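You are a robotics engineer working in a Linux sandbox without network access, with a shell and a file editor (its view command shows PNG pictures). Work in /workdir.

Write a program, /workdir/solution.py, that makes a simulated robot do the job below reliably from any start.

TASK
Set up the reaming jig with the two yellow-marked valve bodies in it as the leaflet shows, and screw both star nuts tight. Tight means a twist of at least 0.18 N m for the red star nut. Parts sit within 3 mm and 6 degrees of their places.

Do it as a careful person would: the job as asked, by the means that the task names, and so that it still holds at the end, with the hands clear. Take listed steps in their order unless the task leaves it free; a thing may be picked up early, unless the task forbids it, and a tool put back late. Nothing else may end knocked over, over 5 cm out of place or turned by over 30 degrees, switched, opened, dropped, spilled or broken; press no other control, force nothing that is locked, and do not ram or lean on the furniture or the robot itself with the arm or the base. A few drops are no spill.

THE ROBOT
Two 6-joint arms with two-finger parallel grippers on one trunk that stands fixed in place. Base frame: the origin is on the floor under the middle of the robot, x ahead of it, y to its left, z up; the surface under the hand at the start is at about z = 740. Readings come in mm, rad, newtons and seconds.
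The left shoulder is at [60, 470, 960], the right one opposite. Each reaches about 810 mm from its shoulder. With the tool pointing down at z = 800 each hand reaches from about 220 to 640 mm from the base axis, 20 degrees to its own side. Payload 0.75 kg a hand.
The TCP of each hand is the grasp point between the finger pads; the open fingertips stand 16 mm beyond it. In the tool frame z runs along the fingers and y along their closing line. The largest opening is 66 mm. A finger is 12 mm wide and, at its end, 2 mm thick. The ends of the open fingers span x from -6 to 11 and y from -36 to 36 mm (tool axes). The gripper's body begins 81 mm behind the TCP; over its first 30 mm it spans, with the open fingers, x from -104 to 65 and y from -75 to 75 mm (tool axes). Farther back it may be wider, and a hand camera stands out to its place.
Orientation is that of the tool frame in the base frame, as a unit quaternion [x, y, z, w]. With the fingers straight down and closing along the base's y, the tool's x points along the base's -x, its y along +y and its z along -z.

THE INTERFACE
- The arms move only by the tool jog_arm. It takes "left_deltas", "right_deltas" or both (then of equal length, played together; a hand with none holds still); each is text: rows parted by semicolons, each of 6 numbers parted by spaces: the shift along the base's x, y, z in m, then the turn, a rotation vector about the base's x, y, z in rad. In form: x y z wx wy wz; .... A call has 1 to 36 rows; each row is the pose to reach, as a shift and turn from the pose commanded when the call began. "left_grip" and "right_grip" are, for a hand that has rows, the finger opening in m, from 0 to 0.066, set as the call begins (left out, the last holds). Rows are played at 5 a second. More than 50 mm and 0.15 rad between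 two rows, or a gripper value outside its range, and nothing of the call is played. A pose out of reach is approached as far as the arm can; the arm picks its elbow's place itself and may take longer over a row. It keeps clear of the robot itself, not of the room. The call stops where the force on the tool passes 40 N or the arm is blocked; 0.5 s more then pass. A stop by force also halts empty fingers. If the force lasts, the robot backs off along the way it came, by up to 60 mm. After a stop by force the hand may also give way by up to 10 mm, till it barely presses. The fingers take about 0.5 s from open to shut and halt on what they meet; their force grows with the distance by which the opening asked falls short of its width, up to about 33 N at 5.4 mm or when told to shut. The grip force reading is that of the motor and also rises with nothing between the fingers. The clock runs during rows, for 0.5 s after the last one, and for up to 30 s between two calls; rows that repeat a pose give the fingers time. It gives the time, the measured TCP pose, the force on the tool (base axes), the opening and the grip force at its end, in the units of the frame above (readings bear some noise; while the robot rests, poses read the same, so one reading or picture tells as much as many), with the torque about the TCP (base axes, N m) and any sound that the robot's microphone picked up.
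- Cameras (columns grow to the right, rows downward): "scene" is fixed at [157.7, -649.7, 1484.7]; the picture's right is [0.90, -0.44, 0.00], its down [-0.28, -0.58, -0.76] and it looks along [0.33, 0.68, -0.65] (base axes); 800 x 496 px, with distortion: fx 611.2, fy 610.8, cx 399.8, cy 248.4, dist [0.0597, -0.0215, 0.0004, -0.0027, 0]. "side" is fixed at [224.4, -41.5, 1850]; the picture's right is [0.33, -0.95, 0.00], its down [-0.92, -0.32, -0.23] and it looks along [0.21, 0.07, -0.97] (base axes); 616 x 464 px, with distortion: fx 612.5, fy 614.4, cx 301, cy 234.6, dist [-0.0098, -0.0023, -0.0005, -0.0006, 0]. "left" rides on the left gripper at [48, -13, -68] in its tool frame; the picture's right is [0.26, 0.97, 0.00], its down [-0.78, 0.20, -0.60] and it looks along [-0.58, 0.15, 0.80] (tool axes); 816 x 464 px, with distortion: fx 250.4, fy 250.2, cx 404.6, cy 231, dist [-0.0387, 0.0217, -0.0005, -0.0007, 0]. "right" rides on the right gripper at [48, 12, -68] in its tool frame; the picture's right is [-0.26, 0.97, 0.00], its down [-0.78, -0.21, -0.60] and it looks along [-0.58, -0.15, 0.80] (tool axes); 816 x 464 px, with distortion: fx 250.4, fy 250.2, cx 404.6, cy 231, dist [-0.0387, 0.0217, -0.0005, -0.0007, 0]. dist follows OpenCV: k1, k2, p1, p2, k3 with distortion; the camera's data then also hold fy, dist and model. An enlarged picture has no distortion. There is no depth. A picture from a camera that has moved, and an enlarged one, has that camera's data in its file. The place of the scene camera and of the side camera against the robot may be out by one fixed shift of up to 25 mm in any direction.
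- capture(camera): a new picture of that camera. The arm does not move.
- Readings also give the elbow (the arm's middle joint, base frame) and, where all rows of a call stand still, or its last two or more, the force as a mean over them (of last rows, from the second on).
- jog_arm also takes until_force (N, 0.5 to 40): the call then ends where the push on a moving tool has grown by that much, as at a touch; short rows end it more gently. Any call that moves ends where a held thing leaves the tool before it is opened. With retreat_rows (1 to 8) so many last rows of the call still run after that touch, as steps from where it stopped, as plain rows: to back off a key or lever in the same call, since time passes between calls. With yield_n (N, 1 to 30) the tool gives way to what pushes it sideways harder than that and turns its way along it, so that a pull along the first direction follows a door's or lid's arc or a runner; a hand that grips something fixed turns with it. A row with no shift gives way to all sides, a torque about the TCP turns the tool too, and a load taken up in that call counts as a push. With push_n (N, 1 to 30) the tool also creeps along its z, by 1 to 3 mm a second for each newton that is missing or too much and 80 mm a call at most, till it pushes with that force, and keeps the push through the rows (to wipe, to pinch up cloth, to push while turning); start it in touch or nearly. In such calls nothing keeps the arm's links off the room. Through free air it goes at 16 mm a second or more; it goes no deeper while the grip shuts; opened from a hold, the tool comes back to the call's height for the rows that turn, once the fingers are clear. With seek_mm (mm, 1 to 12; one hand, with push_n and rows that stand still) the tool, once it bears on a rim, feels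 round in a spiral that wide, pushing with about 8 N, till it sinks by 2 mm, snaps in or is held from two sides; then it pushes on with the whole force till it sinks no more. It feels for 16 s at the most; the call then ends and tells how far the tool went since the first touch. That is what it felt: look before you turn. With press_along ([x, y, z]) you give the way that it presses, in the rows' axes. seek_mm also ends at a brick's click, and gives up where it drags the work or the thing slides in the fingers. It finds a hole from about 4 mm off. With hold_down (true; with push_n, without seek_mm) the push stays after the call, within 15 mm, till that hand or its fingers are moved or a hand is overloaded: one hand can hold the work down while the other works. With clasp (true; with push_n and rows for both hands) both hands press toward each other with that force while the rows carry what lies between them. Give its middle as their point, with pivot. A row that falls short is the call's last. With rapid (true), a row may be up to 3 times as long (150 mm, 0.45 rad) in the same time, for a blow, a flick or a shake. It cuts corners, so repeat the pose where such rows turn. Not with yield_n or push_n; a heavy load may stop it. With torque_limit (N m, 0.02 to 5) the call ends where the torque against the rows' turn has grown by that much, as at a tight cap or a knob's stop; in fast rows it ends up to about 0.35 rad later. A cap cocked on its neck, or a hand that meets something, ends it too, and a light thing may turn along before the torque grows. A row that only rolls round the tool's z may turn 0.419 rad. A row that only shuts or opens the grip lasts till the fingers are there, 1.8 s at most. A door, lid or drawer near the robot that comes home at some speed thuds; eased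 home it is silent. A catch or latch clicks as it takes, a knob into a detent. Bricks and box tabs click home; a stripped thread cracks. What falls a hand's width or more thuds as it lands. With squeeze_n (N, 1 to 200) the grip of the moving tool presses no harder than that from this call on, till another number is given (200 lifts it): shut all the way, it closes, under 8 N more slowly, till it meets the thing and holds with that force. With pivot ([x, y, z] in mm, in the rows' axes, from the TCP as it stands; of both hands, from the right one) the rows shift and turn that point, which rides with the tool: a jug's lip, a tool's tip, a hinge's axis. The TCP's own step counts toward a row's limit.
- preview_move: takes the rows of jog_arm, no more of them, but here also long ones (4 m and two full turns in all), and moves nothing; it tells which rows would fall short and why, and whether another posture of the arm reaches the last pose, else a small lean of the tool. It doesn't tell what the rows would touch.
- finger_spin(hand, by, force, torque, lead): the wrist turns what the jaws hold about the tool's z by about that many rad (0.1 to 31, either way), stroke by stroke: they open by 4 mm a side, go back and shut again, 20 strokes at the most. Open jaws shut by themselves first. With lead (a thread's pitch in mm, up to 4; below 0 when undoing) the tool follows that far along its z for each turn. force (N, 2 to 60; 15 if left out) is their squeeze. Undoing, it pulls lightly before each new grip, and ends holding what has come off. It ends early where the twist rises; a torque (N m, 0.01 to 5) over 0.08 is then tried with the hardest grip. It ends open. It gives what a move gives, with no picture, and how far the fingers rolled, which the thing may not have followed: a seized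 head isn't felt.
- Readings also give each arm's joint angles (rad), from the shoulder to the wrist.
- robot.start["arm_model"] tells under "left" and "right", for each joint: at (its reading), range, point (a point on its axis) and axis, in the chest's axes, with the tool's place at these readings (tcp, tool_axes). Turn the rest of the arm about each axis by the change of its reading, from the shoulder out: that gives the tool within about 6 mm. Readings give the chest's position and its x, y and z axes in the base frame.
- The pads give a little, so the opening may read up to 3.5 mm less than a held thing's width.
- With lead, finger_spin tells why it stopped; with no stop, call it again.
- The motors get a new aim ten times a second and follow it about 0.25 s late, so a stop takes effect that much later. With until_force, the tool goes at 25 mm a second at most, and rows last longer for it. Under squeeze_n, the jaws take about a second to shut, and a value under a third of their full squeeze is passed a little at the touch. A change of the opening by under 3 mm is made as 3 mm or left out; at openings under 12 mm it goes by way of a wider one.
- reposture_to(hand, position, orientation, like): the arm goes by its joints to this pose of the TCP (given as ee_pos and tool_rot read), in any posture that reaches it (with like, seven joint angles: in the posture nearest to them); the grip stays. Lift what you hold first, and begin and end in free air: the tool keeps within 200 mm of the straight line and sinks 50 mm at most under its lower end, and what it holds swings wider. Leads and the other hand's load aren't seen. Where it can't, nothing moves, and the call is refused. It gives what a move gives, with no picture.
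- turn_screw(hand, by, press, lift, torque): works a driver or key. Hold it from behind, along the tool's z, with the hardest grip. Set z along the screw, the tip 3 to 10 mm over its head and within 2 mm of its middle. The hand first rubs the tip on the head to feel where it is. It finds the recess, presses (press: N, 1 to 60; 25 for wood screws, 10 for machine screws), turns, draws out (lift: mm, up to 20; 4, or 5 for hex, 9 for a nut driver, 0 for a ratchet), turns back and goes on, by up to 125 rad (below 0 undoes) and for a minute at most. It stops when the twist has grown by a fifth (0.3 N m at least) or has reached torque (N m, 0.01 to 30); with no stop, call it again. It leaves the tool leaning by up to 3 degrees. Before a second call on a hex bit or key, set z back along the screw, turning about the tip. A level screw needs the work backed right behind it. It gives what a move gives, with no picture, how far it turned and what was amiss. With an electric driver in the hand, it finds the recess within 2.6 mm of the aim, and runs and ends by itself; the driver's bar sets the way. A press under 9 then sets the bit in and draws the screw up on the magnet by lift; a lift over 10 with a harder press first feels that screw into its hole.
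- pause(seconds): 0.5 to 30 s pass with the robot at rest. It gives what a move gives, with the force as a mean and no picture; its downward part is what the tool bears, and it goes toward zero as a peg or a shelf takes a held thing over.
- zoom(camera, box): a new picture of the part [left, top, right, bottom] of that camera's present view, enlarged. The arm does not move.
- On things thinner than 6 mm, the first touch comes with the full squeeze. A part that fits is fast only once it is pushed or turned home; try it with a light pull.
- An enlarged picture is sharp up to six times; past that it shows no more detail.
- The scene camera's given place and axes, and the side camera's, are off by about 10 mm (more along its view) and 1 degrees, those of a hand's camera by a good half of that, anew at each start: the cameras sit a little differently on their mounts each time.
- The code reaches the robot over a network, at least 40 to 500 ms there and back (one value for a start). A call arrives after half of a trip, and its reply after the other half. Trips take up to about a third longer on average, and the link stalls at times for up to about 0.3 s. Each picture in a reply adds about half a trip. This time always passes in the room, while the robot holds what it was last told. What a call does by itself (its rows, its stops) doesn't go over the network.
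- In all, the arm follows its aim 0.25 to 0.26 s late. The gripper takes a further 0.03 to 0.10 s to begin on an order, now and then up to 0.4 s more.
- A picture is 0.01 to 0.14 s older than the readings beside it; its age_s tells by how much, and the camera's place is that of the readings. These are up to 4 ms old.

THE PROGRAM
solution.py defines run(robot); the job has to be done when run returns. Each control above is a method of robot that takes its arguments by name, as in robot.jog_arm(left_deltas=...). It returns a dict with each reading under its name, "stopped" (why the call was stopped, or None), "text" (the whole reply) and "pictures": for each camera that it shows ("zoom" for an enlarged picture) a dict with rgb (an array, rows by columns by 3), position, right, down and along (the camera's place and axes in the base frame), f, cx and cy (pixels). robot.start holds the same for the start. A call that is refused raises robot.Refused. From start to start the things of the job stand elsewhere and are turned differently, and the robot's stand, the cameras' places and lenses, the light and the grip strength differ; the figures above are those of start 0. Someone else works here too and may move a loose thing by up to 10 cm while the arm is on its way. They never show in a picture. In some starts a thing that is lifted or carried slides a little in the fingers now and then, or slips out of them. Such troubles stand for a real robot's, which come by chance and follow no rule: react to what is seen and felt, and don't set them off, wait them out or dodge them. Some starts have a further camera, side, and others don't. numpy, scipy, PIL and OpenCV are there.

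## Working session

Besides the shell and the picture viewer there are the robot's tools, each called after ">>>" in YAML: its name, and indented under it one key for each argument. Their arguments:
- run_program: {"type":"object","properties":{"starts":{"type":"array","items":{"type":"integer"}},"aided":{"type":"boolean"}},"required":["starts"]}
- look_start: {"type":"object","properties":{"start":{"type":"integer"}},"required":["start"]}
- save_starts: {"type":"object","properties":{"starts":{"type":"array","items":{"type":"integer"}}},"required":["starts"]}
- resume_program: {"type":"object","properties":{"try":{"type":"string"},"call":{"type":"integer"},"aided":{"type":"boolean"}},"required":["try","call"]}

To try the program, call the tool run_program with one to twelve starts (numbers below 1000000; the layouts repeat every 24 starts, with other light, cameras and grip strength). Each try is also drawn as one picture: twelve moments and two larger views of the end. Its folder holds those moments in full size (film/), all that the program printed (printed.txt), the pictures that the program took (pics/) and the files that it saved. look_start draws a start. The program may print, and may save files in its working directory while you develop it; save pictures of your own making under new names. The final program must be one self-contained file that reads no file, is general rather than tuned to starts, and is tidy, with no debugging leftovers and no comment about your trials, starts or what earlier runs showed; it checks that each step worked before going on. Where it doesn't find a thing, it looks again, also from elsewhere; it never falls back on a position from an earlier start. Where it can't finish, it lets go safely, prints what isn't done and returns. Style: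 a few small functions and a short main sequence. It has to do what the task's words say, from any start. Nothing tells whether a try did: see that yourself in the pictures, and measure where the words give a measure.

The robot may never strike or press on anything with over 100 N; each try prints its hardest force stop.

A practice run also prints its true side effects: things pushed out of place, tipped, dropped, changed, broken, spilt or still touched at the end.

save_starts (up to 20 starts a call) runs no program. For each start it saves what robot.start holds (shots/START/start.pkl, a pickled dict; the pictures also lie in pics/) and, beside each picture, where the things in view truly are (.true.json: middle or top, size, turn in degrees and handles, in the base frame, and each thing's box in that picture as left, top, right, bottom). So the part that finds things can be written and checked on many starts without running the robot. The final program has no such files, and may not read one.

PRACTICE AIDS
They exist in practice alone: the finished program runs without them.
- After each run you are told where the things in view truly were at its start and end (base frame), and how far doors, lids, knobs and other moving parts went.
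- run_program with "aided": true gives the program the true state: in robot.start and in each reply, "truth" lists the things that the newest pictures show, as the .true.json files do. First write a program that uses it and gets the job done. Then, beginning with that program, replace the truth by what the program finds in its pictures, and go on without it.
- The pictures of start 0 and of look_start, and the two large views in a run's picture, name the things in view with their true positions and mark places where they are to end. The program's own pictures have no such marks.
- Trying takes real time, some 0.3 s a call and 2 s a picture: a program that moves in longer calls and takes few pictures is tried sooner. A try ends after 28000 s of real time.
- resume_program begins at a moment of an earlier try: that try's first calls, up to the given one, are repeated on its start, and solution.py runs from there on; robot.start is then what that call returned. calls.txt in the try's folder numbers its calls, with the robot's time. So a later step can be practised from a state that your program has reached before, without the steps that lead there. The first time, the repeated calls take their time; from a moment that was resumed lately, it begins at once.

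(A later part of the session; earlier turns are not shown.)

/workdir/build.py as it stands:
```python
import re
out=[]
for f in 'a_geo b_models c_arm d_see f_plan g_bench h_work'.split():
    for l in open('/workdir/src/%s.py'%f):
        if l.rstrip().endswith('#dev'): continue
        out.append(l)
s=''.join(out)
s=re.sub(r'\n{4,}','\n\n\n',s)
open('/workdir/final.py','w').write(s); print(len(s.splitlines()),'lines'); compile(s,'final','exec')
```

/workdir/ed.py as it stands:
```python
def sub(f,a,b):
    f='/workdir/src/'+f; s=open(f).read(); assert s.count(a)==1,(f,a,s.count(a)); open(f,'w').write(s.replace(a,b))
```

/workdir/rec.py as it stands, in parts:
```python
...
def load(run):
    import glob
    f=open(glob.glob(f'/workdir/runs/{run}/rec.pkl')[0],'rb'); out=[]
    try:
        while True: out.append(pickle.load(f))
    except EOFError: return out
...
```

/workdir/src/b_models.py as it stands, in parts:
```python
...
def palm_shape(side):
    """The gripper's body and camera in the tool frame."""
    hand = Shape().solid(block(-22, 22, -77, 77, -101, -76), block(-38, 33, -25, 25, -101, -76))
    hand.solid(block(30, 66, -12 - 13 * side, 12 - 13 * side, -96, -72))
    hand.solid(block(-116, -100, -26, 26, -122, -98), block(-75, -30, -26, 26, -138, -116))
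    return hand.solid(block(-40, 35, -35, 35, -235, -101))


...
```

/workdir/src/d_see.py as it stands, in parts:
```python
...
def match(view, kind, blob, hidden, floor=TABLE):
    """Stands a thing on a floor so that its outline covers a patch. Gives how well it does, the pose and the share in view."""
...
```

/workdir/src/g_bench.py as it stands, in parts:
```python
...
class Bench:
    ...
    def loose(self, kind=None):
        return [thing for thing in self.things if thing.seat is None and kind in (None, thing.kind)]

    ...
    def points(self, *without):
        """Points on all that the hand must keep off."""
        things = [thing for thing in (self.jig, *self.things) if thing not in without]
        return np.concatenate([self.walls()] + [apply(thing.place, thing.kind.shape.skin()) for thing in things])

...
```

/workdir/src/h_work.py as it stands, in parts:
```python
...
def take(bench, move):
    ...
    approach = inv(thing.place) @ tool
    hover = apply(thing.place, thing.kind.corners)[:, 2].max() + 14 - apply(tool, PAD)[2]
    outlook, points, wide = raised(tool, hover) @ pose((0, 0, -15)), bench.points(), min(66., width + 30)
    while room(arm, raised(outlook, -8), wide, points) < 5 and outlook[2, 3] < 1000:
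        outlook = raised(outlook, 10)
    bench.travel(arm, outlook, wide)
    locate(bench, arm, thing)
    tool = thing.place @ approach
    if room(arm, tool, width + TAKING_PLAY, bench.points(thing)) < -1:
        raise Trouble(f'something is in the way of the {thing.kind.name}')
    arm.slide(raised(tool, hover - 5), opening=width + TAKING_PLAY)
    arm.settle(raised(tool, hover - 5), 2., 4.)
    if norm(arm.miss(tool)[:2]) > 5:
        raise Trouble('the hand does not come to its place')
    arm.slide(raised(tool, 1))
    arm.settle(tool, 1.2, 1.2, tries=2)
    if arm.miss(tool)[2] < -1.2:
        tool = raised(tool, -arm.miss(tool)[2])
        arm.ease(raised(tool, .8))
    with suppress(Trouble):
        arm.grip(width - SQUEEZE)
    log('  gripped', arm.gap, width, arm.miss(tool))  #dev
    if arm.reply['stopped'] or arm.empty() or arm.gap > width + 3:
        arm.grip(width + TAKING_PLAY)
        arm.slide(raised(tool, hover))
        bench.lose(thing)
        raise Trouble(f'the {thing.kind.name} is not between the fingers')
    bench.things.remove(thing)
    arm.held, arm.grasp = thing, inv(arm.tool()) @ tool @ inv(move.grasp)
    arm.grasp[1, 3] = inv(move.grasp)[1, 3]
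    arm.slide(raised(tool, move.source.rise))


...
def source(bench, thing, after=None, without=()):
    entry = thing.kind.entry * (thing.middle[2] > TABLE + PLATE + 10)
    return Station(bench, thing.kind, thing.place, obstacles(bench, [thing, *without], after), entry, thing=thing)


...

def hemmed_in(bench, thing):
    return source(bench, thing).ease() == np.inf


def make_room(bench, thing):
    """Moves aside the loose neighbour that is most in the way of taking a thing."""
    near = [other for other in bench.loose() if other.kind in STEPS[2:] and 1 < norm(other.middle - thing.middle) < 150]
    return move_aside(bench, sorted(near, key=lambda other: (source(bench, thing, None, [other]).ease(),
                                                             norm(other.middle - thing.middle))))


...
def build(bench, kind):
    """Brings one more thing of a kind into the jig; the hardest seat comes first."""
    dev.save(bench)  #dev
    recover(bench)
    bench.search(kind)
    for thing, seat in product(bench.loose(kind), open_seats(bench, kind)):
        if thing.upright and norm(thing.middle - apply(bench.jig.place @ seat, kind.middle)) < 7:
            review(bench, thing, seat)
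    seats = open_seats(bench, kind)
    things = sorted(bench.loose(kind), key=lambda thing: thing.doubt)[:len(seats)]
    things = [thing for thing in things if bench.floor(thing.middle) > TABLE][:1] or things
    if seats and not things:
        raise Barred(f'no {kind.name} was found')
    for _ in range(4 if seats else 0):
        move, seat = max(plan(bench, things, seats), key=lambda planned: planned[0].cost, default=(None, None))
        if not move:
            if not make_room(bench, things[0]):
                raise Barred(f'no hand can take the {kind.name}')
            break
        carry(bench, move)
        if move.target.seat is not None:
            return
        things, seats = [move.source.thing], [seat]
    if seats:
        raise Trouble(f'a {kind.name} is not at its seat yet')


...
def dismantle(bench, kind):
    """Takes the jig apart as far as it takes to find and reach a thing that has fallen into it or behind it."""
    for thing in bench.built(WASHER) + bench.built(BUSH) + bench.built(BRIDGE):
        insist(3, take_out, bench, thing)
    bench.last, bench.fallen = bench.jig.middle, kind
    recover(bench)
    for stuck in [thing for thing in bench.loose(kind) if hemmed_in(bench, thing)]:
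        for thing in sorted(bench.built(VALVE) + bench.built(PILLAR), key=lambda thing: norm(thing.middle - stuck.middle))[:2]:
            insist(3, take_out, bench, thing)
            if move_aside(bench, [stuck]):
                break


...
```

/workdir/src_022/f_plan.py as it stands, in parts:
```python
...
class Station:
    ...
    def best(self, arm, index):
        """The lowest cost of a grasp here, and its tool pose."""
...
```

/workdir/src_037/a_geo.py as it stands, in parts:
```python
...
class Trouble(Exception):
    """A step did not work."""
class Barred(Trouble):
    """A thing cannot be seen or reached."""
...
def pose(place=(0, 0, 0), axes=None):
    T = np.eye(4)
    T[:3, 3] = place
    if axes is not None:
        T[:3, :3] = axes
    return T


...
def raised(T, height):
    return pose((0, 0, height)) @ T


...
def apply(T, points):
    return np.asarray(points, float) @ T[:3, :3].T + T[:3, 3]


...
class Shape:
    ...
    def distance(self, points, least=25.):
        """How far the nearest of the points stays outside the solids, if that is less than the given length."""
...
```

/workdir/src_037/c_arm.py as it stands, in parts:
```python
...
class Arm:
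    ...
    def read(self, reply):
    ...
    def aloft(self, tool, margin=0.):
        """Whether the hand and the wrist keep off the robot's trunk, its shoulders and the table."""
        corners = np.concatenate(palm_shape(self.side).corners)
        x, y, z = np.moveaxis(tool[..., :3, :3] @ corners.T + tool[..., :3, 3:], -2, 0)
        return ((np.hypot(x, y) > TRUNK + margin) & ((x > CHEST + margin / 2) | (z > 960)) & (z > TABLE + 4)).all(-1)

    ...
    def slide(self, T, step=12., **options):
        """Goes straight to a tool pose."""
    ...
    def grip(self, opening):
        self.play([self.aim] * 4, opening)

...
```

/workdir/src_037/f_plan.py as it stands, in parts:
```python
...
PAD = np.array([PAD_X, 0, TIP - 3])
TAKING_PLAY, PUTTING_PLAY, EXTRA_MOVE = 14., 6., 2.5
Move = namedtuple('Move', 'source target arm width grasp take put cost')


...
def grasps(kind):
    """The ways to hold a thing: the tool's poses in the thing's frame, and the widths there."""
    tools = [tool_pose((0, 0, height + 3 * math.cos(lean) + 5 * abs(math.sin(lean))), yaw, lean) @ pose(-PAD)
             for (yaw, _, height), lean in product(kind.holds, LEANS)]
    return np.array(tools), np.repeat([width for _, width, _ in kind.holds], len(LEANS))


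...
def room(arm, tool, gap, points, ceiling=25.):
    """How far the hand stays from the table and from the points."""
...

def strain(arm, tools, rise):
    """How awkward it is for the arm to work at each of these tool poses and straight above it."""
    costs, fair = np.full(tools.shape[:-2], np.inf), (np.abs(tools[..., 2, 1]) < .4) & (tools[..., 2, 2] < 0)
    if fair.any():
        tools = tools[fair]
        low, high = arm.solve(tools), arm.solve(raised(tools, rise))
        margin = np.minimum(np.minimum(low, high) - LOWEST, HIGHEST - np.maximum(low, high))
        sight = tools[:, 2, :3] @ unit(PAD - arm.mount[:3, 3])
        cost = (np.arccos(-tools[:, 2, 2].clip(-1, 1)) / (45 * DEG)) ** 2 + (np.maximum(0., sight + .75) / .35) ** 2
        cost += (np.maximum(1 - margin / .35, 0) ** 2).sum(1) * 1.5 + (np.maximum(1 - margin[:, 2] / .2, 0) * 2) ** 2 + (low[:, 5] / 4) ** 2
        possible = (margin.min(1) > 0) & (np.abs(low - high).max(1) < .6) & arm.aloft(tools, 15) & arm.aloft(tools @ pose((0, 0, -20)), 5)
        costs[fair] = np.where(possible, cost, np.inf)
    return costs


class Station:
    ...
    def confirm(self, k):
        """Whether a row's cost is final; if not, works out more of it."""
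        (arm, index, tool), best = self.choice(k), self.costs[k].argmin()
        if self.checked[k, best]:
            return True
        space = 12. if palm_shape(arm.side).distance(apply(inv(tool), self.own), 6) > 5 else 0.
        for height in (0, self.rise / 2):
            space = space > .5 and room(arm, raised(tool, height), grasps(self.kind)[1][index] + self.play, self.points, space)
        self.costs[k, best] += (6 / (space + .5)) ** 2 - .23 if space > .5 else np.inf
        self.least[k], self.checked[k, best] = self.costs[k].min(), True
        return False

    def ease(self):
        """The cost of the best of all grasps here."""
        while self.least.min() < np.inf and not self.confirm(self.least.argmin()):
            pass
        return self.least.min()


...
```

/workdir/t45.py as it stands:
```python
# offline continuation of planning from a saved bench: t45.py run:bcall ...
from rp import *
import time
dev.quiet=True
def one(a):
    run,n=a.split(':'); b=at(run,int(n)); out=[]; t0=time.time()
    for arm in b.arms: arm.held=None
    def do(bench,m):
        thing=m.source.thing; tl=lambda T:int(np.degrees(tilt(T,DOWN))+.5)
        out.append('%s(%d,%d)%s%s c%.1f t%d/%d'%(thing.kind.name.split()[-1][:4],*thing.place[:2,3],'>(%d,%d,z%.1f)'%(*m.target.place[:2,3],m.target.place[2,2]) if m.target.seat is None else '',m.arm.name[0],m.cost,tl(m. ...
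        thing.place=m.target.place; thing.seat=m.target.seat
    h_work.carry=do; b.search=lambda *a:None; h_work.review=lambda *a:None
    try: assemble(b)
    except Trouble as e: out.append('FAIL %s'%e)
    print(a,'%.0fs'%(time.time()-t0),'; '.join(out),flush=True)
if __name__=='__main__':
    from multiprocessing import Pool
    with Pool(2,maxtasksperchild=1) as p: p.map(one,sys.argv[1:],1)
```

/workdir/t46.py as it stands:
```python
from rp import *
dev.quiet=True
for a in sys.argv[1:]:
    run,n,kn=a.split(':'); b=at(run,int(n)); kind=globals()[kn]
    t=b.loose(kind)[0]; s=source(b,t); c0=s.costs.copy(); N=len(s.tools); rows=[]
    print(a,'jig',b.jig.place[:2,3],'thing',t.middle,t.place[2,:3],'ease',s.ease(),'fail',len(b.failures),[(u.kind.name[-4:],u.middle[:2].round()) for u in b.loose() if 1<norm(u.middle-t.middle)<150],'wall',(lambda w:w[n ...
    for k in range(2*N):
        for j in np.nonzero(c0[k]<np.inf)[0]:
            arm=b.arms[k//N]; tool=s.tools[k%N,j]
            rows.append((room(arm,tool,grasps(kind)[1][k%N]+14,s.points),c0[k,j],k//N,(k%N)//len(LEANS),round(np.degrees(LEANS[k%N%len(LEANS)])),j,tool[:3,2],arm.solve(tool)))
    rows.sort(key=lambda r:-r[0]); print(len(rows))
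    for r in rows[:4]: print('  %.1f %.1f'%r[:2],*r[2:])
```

```bash
cd /workdir; awk '$1>=223 && $1<=265' runs/038_start183/log.txt | grep -v "no hand" | cut -c1-200 | head -50; grep -E "^ *(22[3-9]|23[0-4]|24[5-9]|25[0-9]|26[0-5])[ :.]" runs/038_start183/calls.txt | cut -c1-100 | head -5
```

```text
 223   548    cal 0.83 [-0.7 -0.1 0.2] [-0.2 0.3 0.1] 6.14
 223   548   seat 0.89 [-0.6 -0.6 -1.4] 3.70
 223   548 MOVE vee block <632.1 -61.8 738.6 y76.5 t0.8> [50.0 -17.0] <514.4 -105.3 753.0 y-83.9 t0.0> right 30 7.70 <627.5 -65.1 773.1 y-174.5 t33.1> <510.9 -105.7 786.1 y-173.9 t30.0>
 227   560   fits 0.91 0.91
 227   560   locate <632.1 -61.8 738.6 y76.5 t0.8> <630.9 -59.4 738.4 y75.8 t1.1> 0.91
 230   567   gripped 33.30 30 [-1.0 -0.1 -0.5]
 232   570 TROUBLE the vee block is not between the fingers
 236   577    cal 0.85 [-1.0 0.9 -0.6] [0.1 0.1 -0.0] 4.30
 239   583    cal 0.84 [-1.0 0.3 -0.2] [-0.1 0.1 0.1] 3.45
 242   588    cal 0.69 [-0.1 -0.0 -0.3] [-0.0 -0.3 -0.0] 3.18
 245   597    cal 0.74 [-0.7 0.8 0.1] [-0.0 0.0 0.1] 3.23
 245   597 NOTE examined 3 0.91 <630.6 -54.9 738.3 y77.7 t0.3> [0.0 0.0 1.0] ([613.0, -64.0, 753.0], 72.0)
 245   597 MOVE vee block <630.6 -54.9 738.3 y77.7 t0.3> [50.0 -17.0] <514.4 -105.3 753.0 y-83.9 t0.0> right 30 7.06 <618.7 -55.5 768.4 y-12.5 t38.8> <503.9 -106.4 781.7 y6.1 t37.0>
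 248   618    cal 0.81 [-0.6 -0.5 -0.5] [0.1 -0.0 0.1] 2.89
 248   618   fits 0.89 0.89
 248   618   locate <630.6 -54.9 738.3 y77.7 t0.3> <630.7 -57.6 738.9 y77.7 t0.1> 0.89
 251   624    settle [-0.6 0.4 1.0]
 252   626   gripped 29.40 30 [-1.2 0.6 0.6]
 256   634    cal 0.84 [-0.8 -0.5 0.1] [-0.2 0.2 0.1] 4.92
 256   634   in hand 0.94 [0.5 0.0 0.7] [-0.4 -1.6 -0.9] 29.40
 262   643   lower [3.0 -0.7 -20.2] [1.7 -1.3 -12.9] [0.8 -1.1 -11.1] [-0.2 -0.5 -9.1] [-0.4 0.3 -6.3] [-0.4 0.8 -1.6] [-0.5 0.2 0.9]
 265   647    cal 0.85 [-0.9 -0.2 -0.0] [-0.2 0.2 0.1] 3.67
 265   647   seat 0.87 [-0.1 -0.1 -1.1] 2.51
223 549.0 s capture
224 552.0 s jog_arm
225 558.2 s jog_arm
226 559.8 s jog_arm
227 560.4 s capture
```

```bash
cd /workdir; rm -rf src_038; cp -r src src_038; python - <<'E'
import pickle,glob
s=pickle.load(open(glob.glob('shots/*/start.pkl')[0],'rb'))
m=s['arm_model']['left']
print([j['range'] for j in (m['joints'] if 'joints' in m else m)] if not isinstance(m,dict) or 'joints' in m else m)
E
cat ed.py; python - <<'E'
import sys; sys.path.insert(0,'/workdir')
from ed import sub
sub('f_plan.py','''TAKING_PLAY, PUTTING_PLAY, EXTRA_MOVE = 14., 6., 2.5
''','''TAKING_PLAY, PUTTING_PLAY, EXTRA_MOVE = 14., 6., 2.5
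AT_A_PINCH = np.array([0, .065, .1, 0, .13, 0])
''')
sub('f_plan.py','''def strain(arm, tools, rise):''','''def cramp(arm, tool, width, play, points, rise):
    """What tight room costs at a grasp and on the way up, and how much wider than the thing the fingers open there."""
    options = [(np.inf, play)]
    for play, extra in ((play, 0), (PUTTING_PLAY, 8)):
        if min(options)[0] > extra:
            space = room(arm, tool, width + play, points, 12.)
            if space > -3:
                space = min(space, room(arm, raised(tool, rise / 2), width + play, points, max(space, 1)))
            if space > -3:
                options.append((extra + ((6 / (space + .5)) ** 2 - .23 if space > 1 else 24 - 8 * space), play))
    return min(options)


def strain(arm, tools, rise):''')
sub('f_plan.py','''        cost += (np.maximum(1 - margin / .35, 0) ** 2).sum(1) * 1.5 + (np.maximum(1 - margin[:, 2] / .2, 0) * 2) ** 2 + (low[:, 5] / 4) ** 2
        possible = (margin.min(1) > 0) & (np.abs(low - high).max(1) < .6) & arm.aloft(tools, 15) & arm.aloft(tools @ pose((0, 0, -20)), 5)
''','''        cost += (np.maximum(1 - margin / .35, 0) ** 2).sum(1) * 1.5 + (np.maximum(1 - margin[:, 2] / .2, 0) * 2) ** 2
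        cost += (low[:, 5] / 4) ** 2 + 10 * (margin.min(1) < 0)
        possible = (margin > -AT_A_PINCH).all(1) & (np.abs(low - high).max(1) < .6)
        possible &= arm.aloft(tools, 15) & arm.aloft(tools @ pose((0, 0, -20)), 5)
''')
sub('f_plan.py','''        space = 12. if palm_shape(arm.side).distance(apply(inv(tool), self.own), 6) > 5 else 0.
        for height in (0, self.rise / 2):
            space = space > .5 and room(arm, raised(tool, height), grasps(self.kind)[1][index] + self.play, self.points, space)
        self.costs[k, best] += (6 / (space + .5)) ** 2 - .23 if space > .5 else np.inf
''','''        if palm_shape(arm.side).distance(apply(inv(tool), self.own), 6) > 5:
            self.costs[k, best] += cramp(arm, tool, grasps(self.kind)[1][index], self.play, self.points, self.rise)[0]
        else:
            self.costs[k, best] = np.inf
''')
sub('h_work.py','''    if room(arm, tool, width + TAKING_PLAY, bench.points(thing)) < -1:
        raise Trouble(f'something is in the way of the {thing.kind.name}')
    arm.slide(raised(tool, hover - 5), opening=width + TAKING_PLAY)
''','''    cost, play = cramp(arm, tool, width, TAKING_PLAY, bench.points(thing), move.source.rise)
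    if cost > move.cost + 30:
        raise Trouble(f'something is in the way of the {thing.kind.name}')
    arm.slide(raised(tool, hover - 5), opening=width + play)
''')
sub('h_work.py','''        arm.grip(width + TAKING_PLAY)
        arm.slide(raised(tool, hover))''','''        arm.grip(max(width + play, arm.gap + 4))
        arm.slide(raised(tool, hover))''')
sub('h_work.py','''def hemmed_in(bench, thing):
    return source(bench, thing).ease() == np.inf
''','''def hemmed_in(bench, thing):
    """Whether loose neighbours make a thing much harder to take."""
    return source(bench, thing).ease() > source(bench, thing, None, bench.loose()).ease() + 15
''')
sub('h_work.py','''        if not move:
            if not make_room(bench, things[0]):
                raise Barred(f'no hand can take the {kind.name}')
            break
''','''        if (not move or move.cost > 20 and hemmed_in(bench, things[0])) and make_room(bench, things[0]):
            break
        if not move:
            raise Barred(f'no hand can take the {kind.name}')
''')
sub('h_work.py','''bench.loose(kind) if hemmed_in(bench, thing)]:''','''bench.loose(kind) if source(bench, thing).ease() > 30]:''')
E
OMP_NUM_THREADS=1 timeout 500 python t46.py 038_start173:252:VEE 038_start183:265:VEE 038_start189:408:VALVE;  OMP_NUM_THREADS=1 timeout 400 python t45.py 038_start173:252 038_start183:265 038_start189:408 | cut -c1-400
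```

```text
{'at': [0.88593, 0.17139, 0.0, 1.34286, 0.00105, 1.64113, 0.88279], 'range': [[-3.05433, 3.05433], [-1.81514, 1.22173], [0.0, 0.0], [0.03491, 3.10669], [-3.05433, 3.05433], [-1.8326, 2.19911], [-3.05433, 3.05433]], 'point': [[60.0, 470.0, -48.1], [60.0, 470.0, 0.0], [60.0, 470.0, 0.0], [129.5, 384.9, 285.4], [255.8, 230.3, 296.7], [319.0, 152.9, 302.4], [318.0, 154.0, 197.6]], 'axis': [[0.0, 0.0, -1.0], [0.7745, 0.6326, 0.0], [0.0, 0.0, 0.0], [0.7745, 0.6326, 0.0], [-0.6316, 0.7732, -0.0564], [0.7745, 0.6326, -0.0011], [0.0097, -0.0101, 0.9999]], 'slides': [False, False, False, False, False, False, False], 'tcp': [317.1, 155.0, 102.6], 'tool_axes': [[-1.0, 0.0023, 0.0089], [0.0024, 0.9999, 0.0101], [-0.0089, 0.0101, -0.9999]]}
def sub(f,a,b):
    f='/workdir/src/'+f; s=open(f).read(); assert s.count(a)==1,(f,a,s.count(a)); open(f,'w').write(s.replace(a,b))
038_start173:252:VEE jig [504.91 -39.33] thing [428.33  39.94 743.92] [-0.  1. -0.] ease 16.496943775224928 fail 1 [] wall [690. -20. 740.]
80
  2.1 16.7 1 0 127 1 [ 0.38  0.46 -0.8 ] [ 0.92  0.89  1.35 -0.04  0.3   0.01]
  0.2 7.5 0 0 -90 10 [ 0.08 -0.07 -0.99] [ 0.87  0.98  1.01 -0.03  1.06 -1.37]
  -0.6 7.5 0 0 -80 10 [-0.03 -0.2  -0.98] [ 0.81  0.96  1.06  0.18  1.02 -1.58]
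  -0.9 7.6 0 0 90 17 [ 0.08 -0.07 -0.99] [ 0.86  0.98  1.01 -0.03  1.07  1.76]
038_start183:265:VEE jig [526.03 -53.8 ] thing [658.75  -8.48 749.99] [ 0.   -0.01  1.  ] ease 65.47525922313889 fail 2 [] wall [700. -10. 740.]
6
  -2.5 21.2 1 0 50 17 [ 0.47  0.63 -0.62] [ 0.61  1.2   0.78  0.55  0.31 -0.47]
  -3.8 19.1 1 0 50 7 [ 0.61  0.49 -0.62] [ 0.68  1.19  0.8  -0.34  0.26  0.22]
  -7.7 21.6 1 0 55 5 [ 0.66  0.49 -0.57] [ 0.69  1.19  0.85 -0.74  0.19  0.83]
  -16.0 18.5 1 0 55 1 [ 0.47  0.68 -0.57] [ 0.59  1.2   0.82  0.91  0.26 -1.03]
038_start189:408:VALVE jig [516.51 -41.88] thing [641.71  18.16 766.48] [-0.    0.01  1.  ] ease 22.037256444941725 fail 1 [] wall [730.  20. 740.]
113
  2.5 18.2 1 21 50 2 [ 0.49  0.61 -0.63] [ 0.67  1.18  0.73  0.43  0.41 -0.42]
  -0.4 19.7 1 20 45 2 [ 0.57  0.44 -0.69] [ 0.73  1.21  0.61 -0.15  0.53  0.33]
  -2.0 18.2 1 9 -45 1 [ 0.44  0.57 -0.69] [0.67 1.21 0.63 0.34 0.55 2.82]
  -2.2 19.7 1 21 55 2 [ 0.53  0.64 -0.56] [ 0.67  1.15  0.84  0.7   0.27 -0.72]
038_start183:265 17s bloc(658,-8)>(440,-90,z1.0)r c76.4 t52/50; bloc(440,-90)r c4.7 t30/30; pill(466,241)>(410,0,z1.0)l c2.8 t8/8; pill(410,0)r c0.3 t16/16; pill(444,286)l c0.4 t16/16; body(481,-466)r c1.5 t30/30; body(640,-178)r c1.4 t16/16; plat(389,-124)r c1.3 t23/23; bush(498,-309)r c1.4 t30/30; bush(567,-266)r c0.2 t8/8; wash(390,-341)r c2.5 t37/37; wash(644,-236)r c0.6 t16/16; nut(594,-458)r
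038_start173:252 57s bloc(420,29)>(330,103,z0.0)l c30.7 t13/0; bloc(330,103)r c8.3 t40/50; pill(545,253)>(320,50,z1.0)l c2.7 t0/0; pill(320,50)r c0.2 t8/8; pill(536,203)l c0.3 t16/16; bush(607,-127)>(320,0,z1.0)r c7.6 t21/16; body(540,-307)r c1.8 t30/30; body(494,-421)r c0.5 t8/8; plat(389,-114)r c1.4 t30/30; bush(317,-203)r c1.4 t30/30; bush(320,0)r c0.4 t16/16; wash(299,-299)r c3.1 t41/41; wash(
038_start189:408 45s body(630,20)>(440,-281,z1.0)r c29.2 t51/50; body(440,-281)r c0.4 t8/8; plat(335,-87)r c1.5 t23/23; bush(417,-189)r c1.4 t30/30; bush(551,-325)r c0.3 t8/8; wash(370,-313)r c2.6 t37/37; wash(497,-367)r c0.1 t8/8; nut(524,-260)r c2.3 t41/41; nut(596,-199)r c2.1 t16/16
```

```bash
cd /workdir; time OMP_NUM_THREADS=1 timeout 570 python t8.py 2>&1 | cut -c1-260 | sort -n
```

```text
0 20s n19 pill(516,304)>(360,-20)l c2.7 t9/8; body(614,-49)r c3.8 t33/30*
1 18s n20 
2 46s n26 wash(619,-47)>(330,-30)r c10.2 t41/41*; pill(547,372)>(340,-100)l c4.1 t23/23
3 47s n20 bloc(565,142)l c3.3 t15/8*; pill(563,279)>(290,-110)l c3.5 t21/23
4 39s n21 pill(631,248)>(330,200)l c6.4 t15/16; pill(330,200)r c3.5 t45/45
5 59s n22 bloc(437,74)r c7.0 t39/37*; bloc(598,-70)r c6.3 t33/30*; bloc(602,97)>(320,0)l c7.5 t26/23*; pill(545,249)>(320,50)l c2.7 t1/0
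6 19s n22 pill(609,272)>(320,20)l c3.0 t7/8
7 18s n22 bloc(573,59)>(310,-30)l c6.2 t26/23*; pill(459,99)r c2.6 t40/41
8 19s n23 bloc(647,78)>(380,230)l c9.2 t32/30*; pill(512,332)l c4.9 t55/55; body(652,29)>(401,240)l c9.8 t39/37*; body(739,-209)>(457,-137)r c13.2 t51/50*; bush(606,-286)>(450,-30)r c3.7 t16/16; wash(486,-205)>(450,-30)r c4.0 t16/16; nut(523,-117)>(450,-30)r c
9 26s n19 pill(528,326)>(360,160)l c5.3 t1/0; pill(360,160)r c2.8 t41/41
10 33s n19 bloc(574,109)l c3.8 t21/16*; pill(531,300)>(300,140)l c4.1 t1/0; bush(600,-99)r c2.7 t15/8*
11 17s n18 bloc(552,90)l c4.1 t15/8*; pill(412,281)>(320,60)l c2.7 t1/0
12 40s n22 pill(458,200)>(320,80)l c3.2 t0/0
13 24s n25 bloc(387,374)>(410,-70)l c9.2 t30/30; bloc(555,242)l c3.8 t33/30*; bloc(608,114)l c6.0 t26/23*; pill(640,302)>(320,100)l c3.4 t15/16; body(622,-11)>(327,107)r c10.5 t41/41
14 27s n21 bloc(687,442)l c9.7 t13/0*; pill(602,387)l c3.4 t44/45; l29/80
15 23s n21 bloc(596,28)>(410,-10)r c19.6 t45/45; pill(466,251)>(380,90)l c3.8 t0/0
16 19s n21 body(572,-55)r c4.6 t39/37*
17 16s n19 
18 81s n22 pill(675,438)l c2.0 t30/30
19 46s n19 pill(500,337)>(280,200)l c4.7 t1/0; pill(280,200)r c2.2 t37/37; body(582,119)l c4.2 t32/30*; bush(580,-77)r c2.9 t20/16*
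20 25s n22 bloc(467,74)l c4.4 t21/16*; bloc(678,164)l c6.9 t33/30*
21 50s n20 bloc(419,40)r c3.9 t32/30*; pill(588,299)>(400,180)l c6.3 t8/8; pill(400,180)r c3.8 t45/45; body(631,-72)>(447,-277)r c5.6 t37/37
22 35s n22 pill(568,301)>(330,130)l c4.2 t1/0
23 23s n19 pill(608,250)>(360,-160)l c5.7 t41/41; body(647,-70)r c5.7 t43/41*
real	6m35.069s
user	12m27.907s
sys	0m5.461s
```

```bash
cd /workdir; cat src/a_geo.py
```

```text
"""Sets up the reaming jig with two valve bodies, as its leaflet shows. Units: mm, rad, N."""
import math
from collections import namedtuple
from contextlib import suppress
from functools import cached_property, lru_cache
from itertools import product

import cv2
import numpy as np
from numpy.linalg import inv, norm
from scipy.optimize import least_squares
from scipy.spatial import ConvexHull
from scipy.spatial.transform import Rotation

from devlog import log, dev  #dev
PI, DEG = math.pi, math.pi / 180


class Trouble(Exception):
    """A step did not work."""


class Barred(Trouble):
    """A thing cannot be seen or reached."""


# ---------------------------------------------------------------- poses

def turn(x, y, z):
    """The rotation matrix of a rotation vector."""
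    return cv2.Rodrigues(np.array([x, y, z], float))[0]


def pose(place=(0, 0, 0), axes=None):
    T = np.eye(4)
    T[:3, 3] = place
    if axes is not None:
        T[:3, :3] = axes
    return T


def flat(x, y, z=0., yaw=0.):
    return pose((x, y, z), turn(0, 0, yaw))


def spin(x, y, z):
    return pose(axes=turn(x, y, z))


def raised(T, height):
    return pose((0, 0, height)) @ T


def twist(d):
    return pose(d[:3], turn(*d[3:]))


def untwist(T):
    return np.r_[T[:3, 3], Rotation.from_matrix(T[:3, :3]).as_rotvec()]


def adjoint(T):
    """Carries a small twist from the frame T into the frame that T is given in."""
    R = T[:3, :3]
    return np.block([[R, np.cross(T[:3, 3], R.T).T], [np.zeros((3, 3)), R]])


def apply(T, points):
    return np.asarray(points, float) @ T[:3, :3].T + T[:3, 3]


def unit(v):
    return v / np.maximum(norm(v, axis=-1, keepdims=True), 1e-9)


def spread(*sigmas):
    return np.diag(np.array(sigmas, float) ** 2)


def tilt(A, B):
    """The angle between the z axes of two poses."""
    return math.acos(min(1., max(-1., A[:3, 2] @ B[:3, 2])))


# ---------------------------------------------------------------- shapes

def ring(r, z, n=20, at=(0, 0)):
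    a = np.arange(n) * 2 * PI / n
    return np.c_[at[0] + r * np.cos(a), at[1] + r * np.sin(a), np.full(n, float(z))]


def rectangle(w, d, z, at=(0, 0)):
    return np.array([[at[0] + a * w / 2, at[1] + b * d / 2, z] for a, b in ((-1, -1), (1, -1), (1, 1), (-1, 1))], float)


class Shape:
    """A thing as convex solids, with the edges that a camera sees on it."""

    def __init__(self):
        self.points, self.ways = np.zeros((0, 3)), np.zeros((0, 3))
        self.barrels, self.corners, self.faces = [], [], []

    def line(self, a, b, step=1.5):
        a, b = np.array(a, float), np.array(b, float)
        n = max(1, round(norm(b - a) / step))
        self.points = np.r_[self.points, a + np.outer((np.arange(n) + .5) / n, b - a)]
        self.ways = np.r_[self.ways, np.tile(unit(b - a), (n, 1))]
        return self

    def loop(self, corners, step=1.5):
        for a, b in zip(corners, np.roll(corners, -1, 0)):
            self.line(a, b, step)
        return self

    def circle(self, r, z, T=np.eye(4)):
        return self.loop(apply(T, ring(r, z, 36)), 9)

    def solid(self, *corners):
        corners = np.concatenate(corners)
        self.corners.append(corners)
        self.faces.append(np.unique(ConvexHull(corners).equations.round(5), axis=0))
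        return self

    def prism(self, base, rise, step=1.5, solid=True):
        top = base + rise
        self.loop(base, step).loop(top, step)
        for a, b in zip(base, top):
            self.line(a, b, step)
        return self.solid(base, top) if solid else self

    def barrel(self, r, z0, z1, T=np.eye(4), rims=(0, 1), r1=None):
        r1 = r if r1 is None else r1
        for k in rims:
            self.circle((r, r1)[k], (z0, z1)[k], T)
        self.barrels.append((T, r, r1, z0, z1))
        return self.solid(apply(T, ring(r, z0)), apply(T, ring(r1, z1)))

    def add(self, other, T):
        self.points, self.ways = np.r_[self.points, apply(T, other.points)], np.r_[self.ways, other.ways @ T[:3, :3].T]
        self.barrels += [(T @ barrel[0], *barrel[1:]) for barrel in other.barrels]
        for corners in other.corners:
            self.solid(apply(T, corners))
        return self

    def edges(self, eye):
        """Points on the edges and on the barrels' outlines as seen from the eye, with their directions."""
        points, ways = [self.points], [self.ways]
        for T, r0, r1, z0, z1 in self.barrels:
            x, y, z = apply(inv(T), eye)
            ratio = (r0 + (r1 - r0) * (z - z0) / (z1 - z0)) / max(math.hypot(x, y), 1e-6)
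            n = int((z1 - z0) / 1.5 + .25)
            for side in (-1, 1) if abs(ratio) < 1 and n else ():
                a = math.atan2(y, x) + side * math.acos(ratio)
                A, B = apply(T, [[r * math.cos(a), r * math.sin(a), h] for r, h in ((r0, z0), (r1, z1))])
                points.append(A + np.outer((np.arange(n) + .5) / n, B - A))
                ways.append(np.tile(unit(B - A), (n, 1)))
        return np.concatenate(points), np.concatenate(ways)

    def hides(self, eye, points, margin):
        """Which of the points lie behind the solids, grown by the margin."""
        hidden = np.zeros(len(points), bool)
        for faces in self.faces:
            slope = (points - eye) @ faces[:, :3].T
            t = -(faces[:, :3] @ eye + faces[:, 3] - margin) / np.where(np.abs(slope) < 1e-9, 1e-9, slope)
            hidden |= np.where(slope < 0, t, 0).max(1).clip(0) < np.where(slope >= 0, t, 1).min(1).clip(None, 1)
        return hidden

    def distance(self, points, least=25.):
        """How far the nearest of the points stays outside the solids, if that is less than the given length."""
        for corners, faces in zip(self.corners, self.faces):
            near = points
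            for k in (2, 0, 1):
                near = near[(near[:, k] > corners[:, k].min() - least) & (near[:, k] < corners[:, k].max() + least)]
            least = (faces[:, :3] @ near.T + faces[:, 3:]).max(0).min(initial=least)
        return least

    @lru_cache
    def skin(self):
        """Points all over the surface, about 3 mm apart."""
        points = []
        for corners in self.corners:
            for a, b, c in corners[ConvexHull(corners).simplices]:
                n = int(max(norm(a - b), norm(b - c), norm(a - c)) / 2.5) + 1
                i, j = np.triu_indices(n + 1)
                points.append(a + np.outer(i / n, b - a) + np.outer(1 - j / n, c - a))
        points = np.concatenate(points)
        return points[np.unique((points / 3).round(), axis=0, return_index=True)[1]]


# ---------------------------------------------------------------- pictures

class View:
    """A picture with its lens. Points and poses are in the camera's frame."""

    def __init__(self, picture):
        self.rgb = picture['rgb']
        self.size = np.array(self.rgb.shape[1::-1])
        self.focal = np.array([picture['f'], picture.get('fy', picture['f'])])
        self.centre = np.array([picture['cx'], picture['cy']])
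        self.dist = np.array(picture.get('dist', np.zeros(5)), float)
        axes = Rotation.from_matrix(np.c_[picture['right'], picture['down'], picture['along']])
        self.told = pose(picture['position'], axes.as_matrix())
        self.tones = cv2.GaussianBlur(np.sqrt(self.rgb.astype(np.float32) + 8) * 16, (0, 0), .6)

    def pixels(self, points):
        z = np.maximum(points[..., 2], 1.)
        x, y = points[..., 0] / z, points[..., 1] / z
        k1, k2, p1, p2, _ = self.dist
        r = np.minimum(x * x + y * y, 5.)
        g = 1 + k1 * r + k2 * r * r
        bent = [x * g + 2 * p1 * x * y + p2 * (r + 2 * x * x), y * g + p1 * (r + 2 * y * y) + 2 * p2 * x * y]
        return np.stack(bent, -1) * self.focal + self.centre

    def ray(self, pixel):
        lens = np.r_[np.c_[np.diag(self.focal), self.centre], [[0, 0, 1]]]
        xy = cv2.undistortPointsIter(np.array([[pixel]], float), lens, self.dist, None, None, (3, 40, 1e-7))
        return np.r_[xy[0, 0], 1.]

    def inside(self, uv, margin=2):
        return ((uv > margin) & (uv < self.size - 1 - margin)).all(-1)

    def outline(self, shape, T, grow=0):
        """The pixels that a shape covers."""
        mask = np.zeros(self.rgb.shape[:2], np.uint8)
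        for corners in shape.corners:
            points = apply(T, corners)
            ahead, behind = points[points[:, 2] > 8][:, None], points[points[:, 2] <= 8]
            if len(ahead) and len(behind):
                cuts = ahead + (behind - ahead) * ((8 - ahead[..., 2:]) / (behind[:, 2:] - ahead[..., 2:]))
                points = np.r_[ahead[:, 0], cuts.reshape(-1, 3)]
            if len(ahead):
                hull = cv2.convexHull((self.pixels(points).clip(-4000, 4000) * 8).astype(np.int32))
                cv2.fillConvexPoly(mask, hull, 1, shift=3)
        return (cv2.dilate(mask, np.ones((2 * grow + 1,) * 2, np.uint8)) if grow else mask) > 0

    def visible(self, shape, T, others):
        """The edge points of a shape that neither it nor the others hide."""
        eye = inv(T)[:3, 3]
        points, ways = shape.edges(eye)
        seen = apply(T, points)
        ok = (seen[:, 2] > 10) & self.inside(self.pixels(seen))
        ok[ok] = ~shape.hides(eye, points[ok], -.25)
        for other, place in others:
            back = inv(place)
            ok[ok] = ~other.hides(back[:3, 3], apply(back, seen[ok]), .8)
        return points[ok], ways[ok]

    def scan(self, T, points, ways, reach, image):
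        """Steps in the image across each edge point: their offsets and strengths, and how a twist moves the point."""
        seen = apply(T, points)
        uv = self.pixels(seen)
        along = self.pixels(apply(T, points + .2 * ways)) - uv
        weight = np.minimum(norm(along, axis=1) * 4, 1)
        along = unit(along)
        across = np.c_[-along[:, 1], along[:, 0]]
        slide = np.stack([((self.pixels(seen + .1 * T[:3, k]) - uv) * across).sum(1) * 10 for k in range(3)], 1)
        steps = np.arange(-reach - 1, reach + 1.01, .5)
        grid = uv[:, None] + steps[:, None] * across[:, None]
        profile = sum(cv2.remap(image, (grid + k * along[:, None]).astype(np.float32), None, cv2.INTER_LINEAR,
                                borderMode=cv2.BORDER_REPLICATE) for k in (-1, 0, 1)) / 3
        slope = np.sqrt((np.atleast_3d(profile[:, 2:] - profile[:, :-2]) ** 2).mean(2))
        a, b, c = slope[:, :-2], slope[:, 1:-1], slope[:, 2:]
        peak = (b > a) & (b >= c)
        offset = steps[2:-2] + .25 * (a - c) / np.minimum(a - 2 * b + c, -1e-6) * peak
        return np.c_[slide, np.cross(points, slide)], offset, b * peak, weight

    def fit(self, shape, T, prior, reaches, others=(), image=None, start=None, faint=4.):
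        """Draws a shape's edges onto the picture's. Gives the pose, the share of edges found and the covariance."""
        guess, trust = T, inv(prior)
        T = T if start is None else start
        for reach in reaches:
            points, ways = self.visible(shape, T, others)
            if len(points) < 10:
                return T, 0., prior
            J, offset, step, weight = self.scan(T, points, ways, reach, self.tones if image is None else image)
            merit = step ** 2 / (step ** 2 + (2.5 * faint) ** 2) * (step > .6 * faint)
            merit *= np.sqrt(step / np.maximum(step.max(1, keepdims=True), 1e-6))
            moved, d = untwist(inv(guess) @ T), np.zeros(6)
            for width in np.repeat(np.geomspace(max(reach / 2, .7), max(reach / 6, .6), 5), 2):
                match = merit * np.exp(-.5 * ((offset - (J @ d)[:, None]) / width) ** 2)
                total = match.sum(1) + 1e-9
                weighted = J.T * (weight * total / (total + .15) / (2 * width) ** 2)
                H = weighted @ J + trust
                d = np.linalg.solve(H, weighted @ ((match * offset).sum(1) / total) - trust @ moved)
            T = T @ twist(d)
        return T, float(weight @ (total > .15) / weight.sum()), inv(H)
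```

```bash
cd /workdir; python build.py; awk 'length>130{print FILENAME":"FNR": "length}' final.py | wc -l; awk 'length>120' final.py | wc -l; awk 'length>130{print FNR": "$0}' final.py; python -m pyflakes final.py 2>&1 | head; grep -n "dev\b\|log(" final.py | head
```

```text
1936 lines
14
49
441: BUSH = Kind('guide bush', bush_shape(), 'steel', 0, ROUND, [(0, 30, 13)], pair(50, BRIDGE_TOP - 11), 11, .5, [ON_END, UPSIDE_DOWN])
442: WASHER = Kind('washer', washer_shape(), 'brass', 0, ROUND, [(0, 24, 2)], pair(102, BRIDGE_TOP), STUD_TOP - BRIDGE_TOP, .3, [ON_END])
443: NUT = Kind('star nut', nut_shape(), 'red', 0, ROUND, [(0, 35, 8.5)], pair(102, BRIDGE_TOP + 8 + THREAD), 8, .3, [ON_END, UPSIDE_DOWN])
796:         fit, share, _ = view.fit(kind.shape, T @ R, turned, reaches, others, start=None if start is None else start @ R, faint=2.5)
976: LEANS = np.radians([0] + [k * lean for lean in (8, 16, 23, 30, 37, 41, 45, 50, 55, 67, 80, 90, 127, 135, 143) for k in (1, -1)] + [180])
1000:     tools = [turns[:, None] @ spin(0, 0, skew) @ grasps(kind)[0] @ pose(PAD) @ pose((0, 0, -9 * abs(r)), turn(r, 0, 0)) @ pose(-PAD)
1059:         self.costs = np.concatenate([strain(arm, self.tools, self.rise) + extra + bench.grudge(arm, self.tools) for arm in self.arms])
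1117:             return Move(source, target, arm, grasps(source.kind)[1][index], variants(source.kind, False)[0][index, turned], take, put, cost)
1136:         self.cells = np.stack(np.meshgrid(np.arange(200., 1000, 10), np.arange(-850., 850, 10), [TABLE], indexing='ij'), -1)[:, :, 0]
1230:         if not self.on_table(new.middle) or any(thing.doubt * new.kind.radius < new.doubt * thing.kind.radius for thing in rivals):
1378:         """Looks at a patch from three sides, first from where it showed, and takes in the thing that lies there in whatever way."""
1629:     arm.follow([arm.solve(raised(place, -sink * t) @ spin(0, 0, start + t * (end - start)) @ grasp) for t in shares], touching=True)
1687:             for yaw in np.arange(0, (kind.period if rest[2, 2] > .9 else 2 * PI) - .01, PI / 4) if rest[2, 2] < .9 or kind.period else [0]:
1697:     return np.concatenate([bench.points(*without)] + [apply(bench.jig.place @ seat, kind.shape.skin()) for kind in kinds for seat in kind.seats])
python3.13: No module named pyflakes
693:    tone = np.log(cv2.GaussianBlur(view.rgb.astype(np.float32), (0, 0), .7) + 10)
```

```bash
cd /workdir/src; for f in a_geo b_models c_arm d_see f_plan g_bench h_work; do awk 'length>120 && length<=130 && !/#dev$/{print FILENAME":"FNR": "$0}' $f.py; done
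```

```text
b_models.py:35:         hand.solid(waist, finger(*product((-28, 30), (6, 28), (-52, -60))), finger(*product((-22, 22), (6, 29), (-77,))))
b_models.py:148: FULL_RACK = Kind('full rack', rack_shape().add(pillar_shape(), RACK_HOLES[0]).add(pillar_shape(), RACK_HOLES[1]), 'steel', PI)
b_models.py:181:         return any(a.kind.shape.distance(apply(inv(a.place), [b.middle])) < 8 for a, b in ((self, other), (other, self)))
c_arm.py:153:             need = max(norm(moves[:, :3], axis=1).max() / min(step, 12 + 22 * bend ** 2), norm(moves[:, 3:], axis=1).max() / .135,
d_see.py:46:         fits.append(view.fit(view.hand, told, prior, (20, 8, 4), image=view.tones[..., 1].clip(0, 150), start=told @ flat(x, y)))
d_see.py:77:     """Stands a thing on a floor so that its outline covers a patch. Gives how well it does, the pose and the share in view."""
d_see.py:121:     prior = level @ spread(slack, slack, sink, lean, lean, slack / 20 if kind.period or place[2, 2] < .9 else 1e-4) @ level.T
d_see.py:136:             overlap, place, _, kind = max((fit for fit in fits if fit[2] > .55), key=lambda fit: fit[0], default=(0,) * 4)
d_see.py:218:     """Of these turns of a thing, the few that suit the pictures best, each at its best place: on a floor or anywhere."""
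d_see.py:231:     point += np.linalg.lstsq(normals, [normal @ (sight.eye[:3, 3] - point) for normal, sight in zip(normals, sights)], .1)[0]
d_see.py:251:         merits = [(share, sight.explained(kind, seen), sight.cover(kind, seen)) for sight, (seen, share) in zip(sights, fits)]
d_see.py:264:         fits += [view.fit(shape, expected, prior, (wide, wide / 2, 4, 2), others, start=start) for wide in (2 * reach, 3 * reach)]
f_plan.py:32:     return np.concatenate(tools).swapaxes(0, 1), np.repeat([1.5 * (r != 0) + 2.5 * (skew != 0) for r, skew in tweaks], kind.turns)
g_bench.py:44:         bridges = [(thing, (146, 20), thing.place[2, 3] + 12) for thing in self.things if thing.kind is BRIDGE and thing.upright]
g_bench.py:54:         return sum(3. * (norm(tools[..., :3, 3] - T[:3, 3], axis=-1) < 25) * ((tools * T)[..., :3, :3].sum((-1, -2)) > 2.9)
g_bench.py:70:         return np.concatenate([self.cells[rim] + np.outer(lean, (height, 0, 0)) + (0, 0, height) for height in range(0, 261, 10)])
g_bench.py:89:                 elif masks[thing.kind.colour][shown].mean() > .7 and thing.doubt < 1.3 * norm(apply(back, thing.middle)):
g_bench.py:147:             if apply(place, kind.corners)[:, 2].min() < TABLE + 10 or kind.shape.distance(apply(inv(place), near), 10) < 8:
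g_bench.py:235:         hidden, mask = covered(view, [*self.others(view, *under), (studs_shape(), back @ self.jig.place)], 3), masks[kind.colour]
g_bench.py:244:             spot = next((spot for spot in spots[::-1] if self.floor(spot) > spot[2] - 15), spot_of(view, blob, TABLE + 10))
g_bench.py:247:             sized = .2 < np.count_nonzero(blob) * (scale / kind.radius) ** 2 < 8 and shrunk(blob, int(3.5 / max(scale, .1))).any()
g_bench.py:253:         """Takes in steel things that no colour sets off: one in a hole, or a pillar that mirrors the mat but for its collar."""
g_bench.py:256:             collars = [blob for blob in blobs(colours(view)['steel'], covered(view, others, 3)) if np.count_nonzero(blob) < 1500]
g_bench.py:296:         spots += [(jig + (x, y * side, -PLATE), self.swings[0], 350) for y in (110, 330, -110, -330) for x in (-130, 110)]
g_bench.py:305:                 for place, sight in sorted(self.strangers(view, kind), key=lambda stranger: norm(stranger[0] - near))[:2]:
h_work.py:90:     slips = [pads @ twist([x, 0, z, 0, pitch, 0]) @ inv(pads) for x, z, pitch in product((-4, 0, 4), (-4, 0, 4), (-.15, 0, .15))]
h_work.py:200:     fine = [arm.allows(q, -.1) and np.abs(q - last).max() < .45 and arm.aloft(tool) and room(arm, tool, WIDE, points, 8) > 6
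h_work.py:275:     free[tuple(((points[:, :2] - bench.cells[0, 0, :2]) / 10).round().astype(int).clip(0, np.array(free.shape) - 1).T)] = 0
h_work.py:306:     """For each seat, the first move on the best way of one of the things to it. Early, they go to a resting place first."""
h_work.py:308:     points = obstacles(bench, [] if things[1:] else things, STEPS[STEPS.index(kind) - 1] if early and kind is not VEE else None)
h_work.py:315:             stops = [Station(bench, kind, place, points, entry) for place, entry in places if norm(place - target.place) > 1]
h_work.py:325:     places = [(place @ spin(0, 0, 2 * PI * k / kind.turns), entry) for place, entry in resting_places(bench, kind, points, rests)
h_work.py:413:         if not move_aside(bench, near) and not any(make_room(bench, thing) for thing in near if hemmed_in(bench, thing)):
h_work.py:479:         for thing in sorted(bench.built(VALVE) + bench.built(PILLAR), key=lambda thing: norm(thing.middle - stuck.middle))[:2]:
h_work.py:537:         print(f'Not done: {trouble}. Still to go in: {", ".join(missing) or "nothing"}; the star nuts are not both tight.')
```

```bash
cd /workdir; cat > wrap.py <<'E'
# wraps lines over 120 columns at the shallowest good place inside brackets
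import re,sys,ast
def wrap(l):
    stack=[];best=None;q=None
    for i,ch in enumerate(l):
        if q:
            if ch==q:q=None
            continue
        if ch in '\'"': q=ch; continue
        if ch in '([{': stack.append(i)
        elif ch in ')]}':
            if stack: stack.pop()
        if not stack or i>119 or ch!=' ': continue
        kw=re.match(r' (for|if|else|and|or|key=|default=)',l[i:])
        if l[i-1]==',' or kw:
            ind=stack[-1]+1
            if ind+len(l)-i-1<=120 and i>ind+12:
                sc=(-len(stack),2 if kw and kw[1]=='for' and ' for ' not in l[stack[-1]:i] else 1 if kw else 0,i)
                if best is None or sc>best[0]: best=(sc,i,ind)
    return None if not best else l[:best[1]]+'\n'+' '*best[2]+l[best[1]+1:]
for f in 'a_geo b_models c_arm d_see f_plan g_bench h_work'.split():
    p='/workdir/src/%s.py'%f; s=open(p).read(); out=[]
    for n,l in enumerate(s.split('\n')):
        if len(l)>120 and not l.endswith('#dev'):
            w=None if '"""' in l else wrap(l)
            if w is None: print('HAND',f,l.strip())
            else:
                if len(sys.argv)>1: print(w)
                l=w
        out.append(l)
    t='\n'.join(out); assert ast.dump(ast.parse(s))==ast.dump(ast.parse(t))
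    if len(sys.argv)==1: open(p,'w').write(t)
E
python - <<'E'
import sys; sys.path.insert(0,'/workdir')
from ed import sub
sub('d_see.py','"""Stands a thing on a floor so that its outline covers a patch. Gives how well it does, the pose and the share in view."""','"""Stands a thing on a floor so that it covers a patch. Gives how well it does, its pose and the share in view."""')
sub('d_see.py','"""Of these turns of a thing, the few that suit the pictures best, each at its best place: on a floor or anywhere."""','"""The few turns of a thing that suit the pictures best, each at its best place on a floor or anywhere."""')
sub('g_bench.py','"""Takes in steel things that no colour sets off: one in a hole, or a pillar that mirrors the mat but for its collar."""','"""Takes in steel things that no colour sets off: one in a hole, or a pillar of which only the collar shows."""')
sub('g_bench.py','"""Looks at a patch from three sides, first from where it showed, and takes in the thing that lies there in whatever way."""','"""Looks at a patch from three sides, and takes in the thing that lies there in whatever way."""')
sub('h_work.py','"""For each seat, the first move on the best way of one of the things to it. Early, they go to a resting place first."""','"""For each seat, the first move on the best way of one of the things to it; early, by way of a resting place."""')
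E
python wrap.py show | grep HAND
```

```text
HAND g_bench elif masks[thing.kind.colour][shown].mean() > .7 and thing.doubt < 1.3 * norm(apply(back, thing.middle)):
HAND g_bench sized = .2 < np.count_nonzero(blob) * (scale / kind.radius) ** 2 < 8 and shrunk(blob, int(3.5 / max(scale, .1))).any()
HAND h_work free[tuple(((points[:, :2] - bench.cells[0, 0, :2]) / 10).round().astype(int).clip(0, np.array(free.shape) - 1).T)] = 0
HAND h_work print(f'Not done: {trouble}. Still to go in: {", ".join(missing) or "nothing"}; the star nuts are not both tight.')
```

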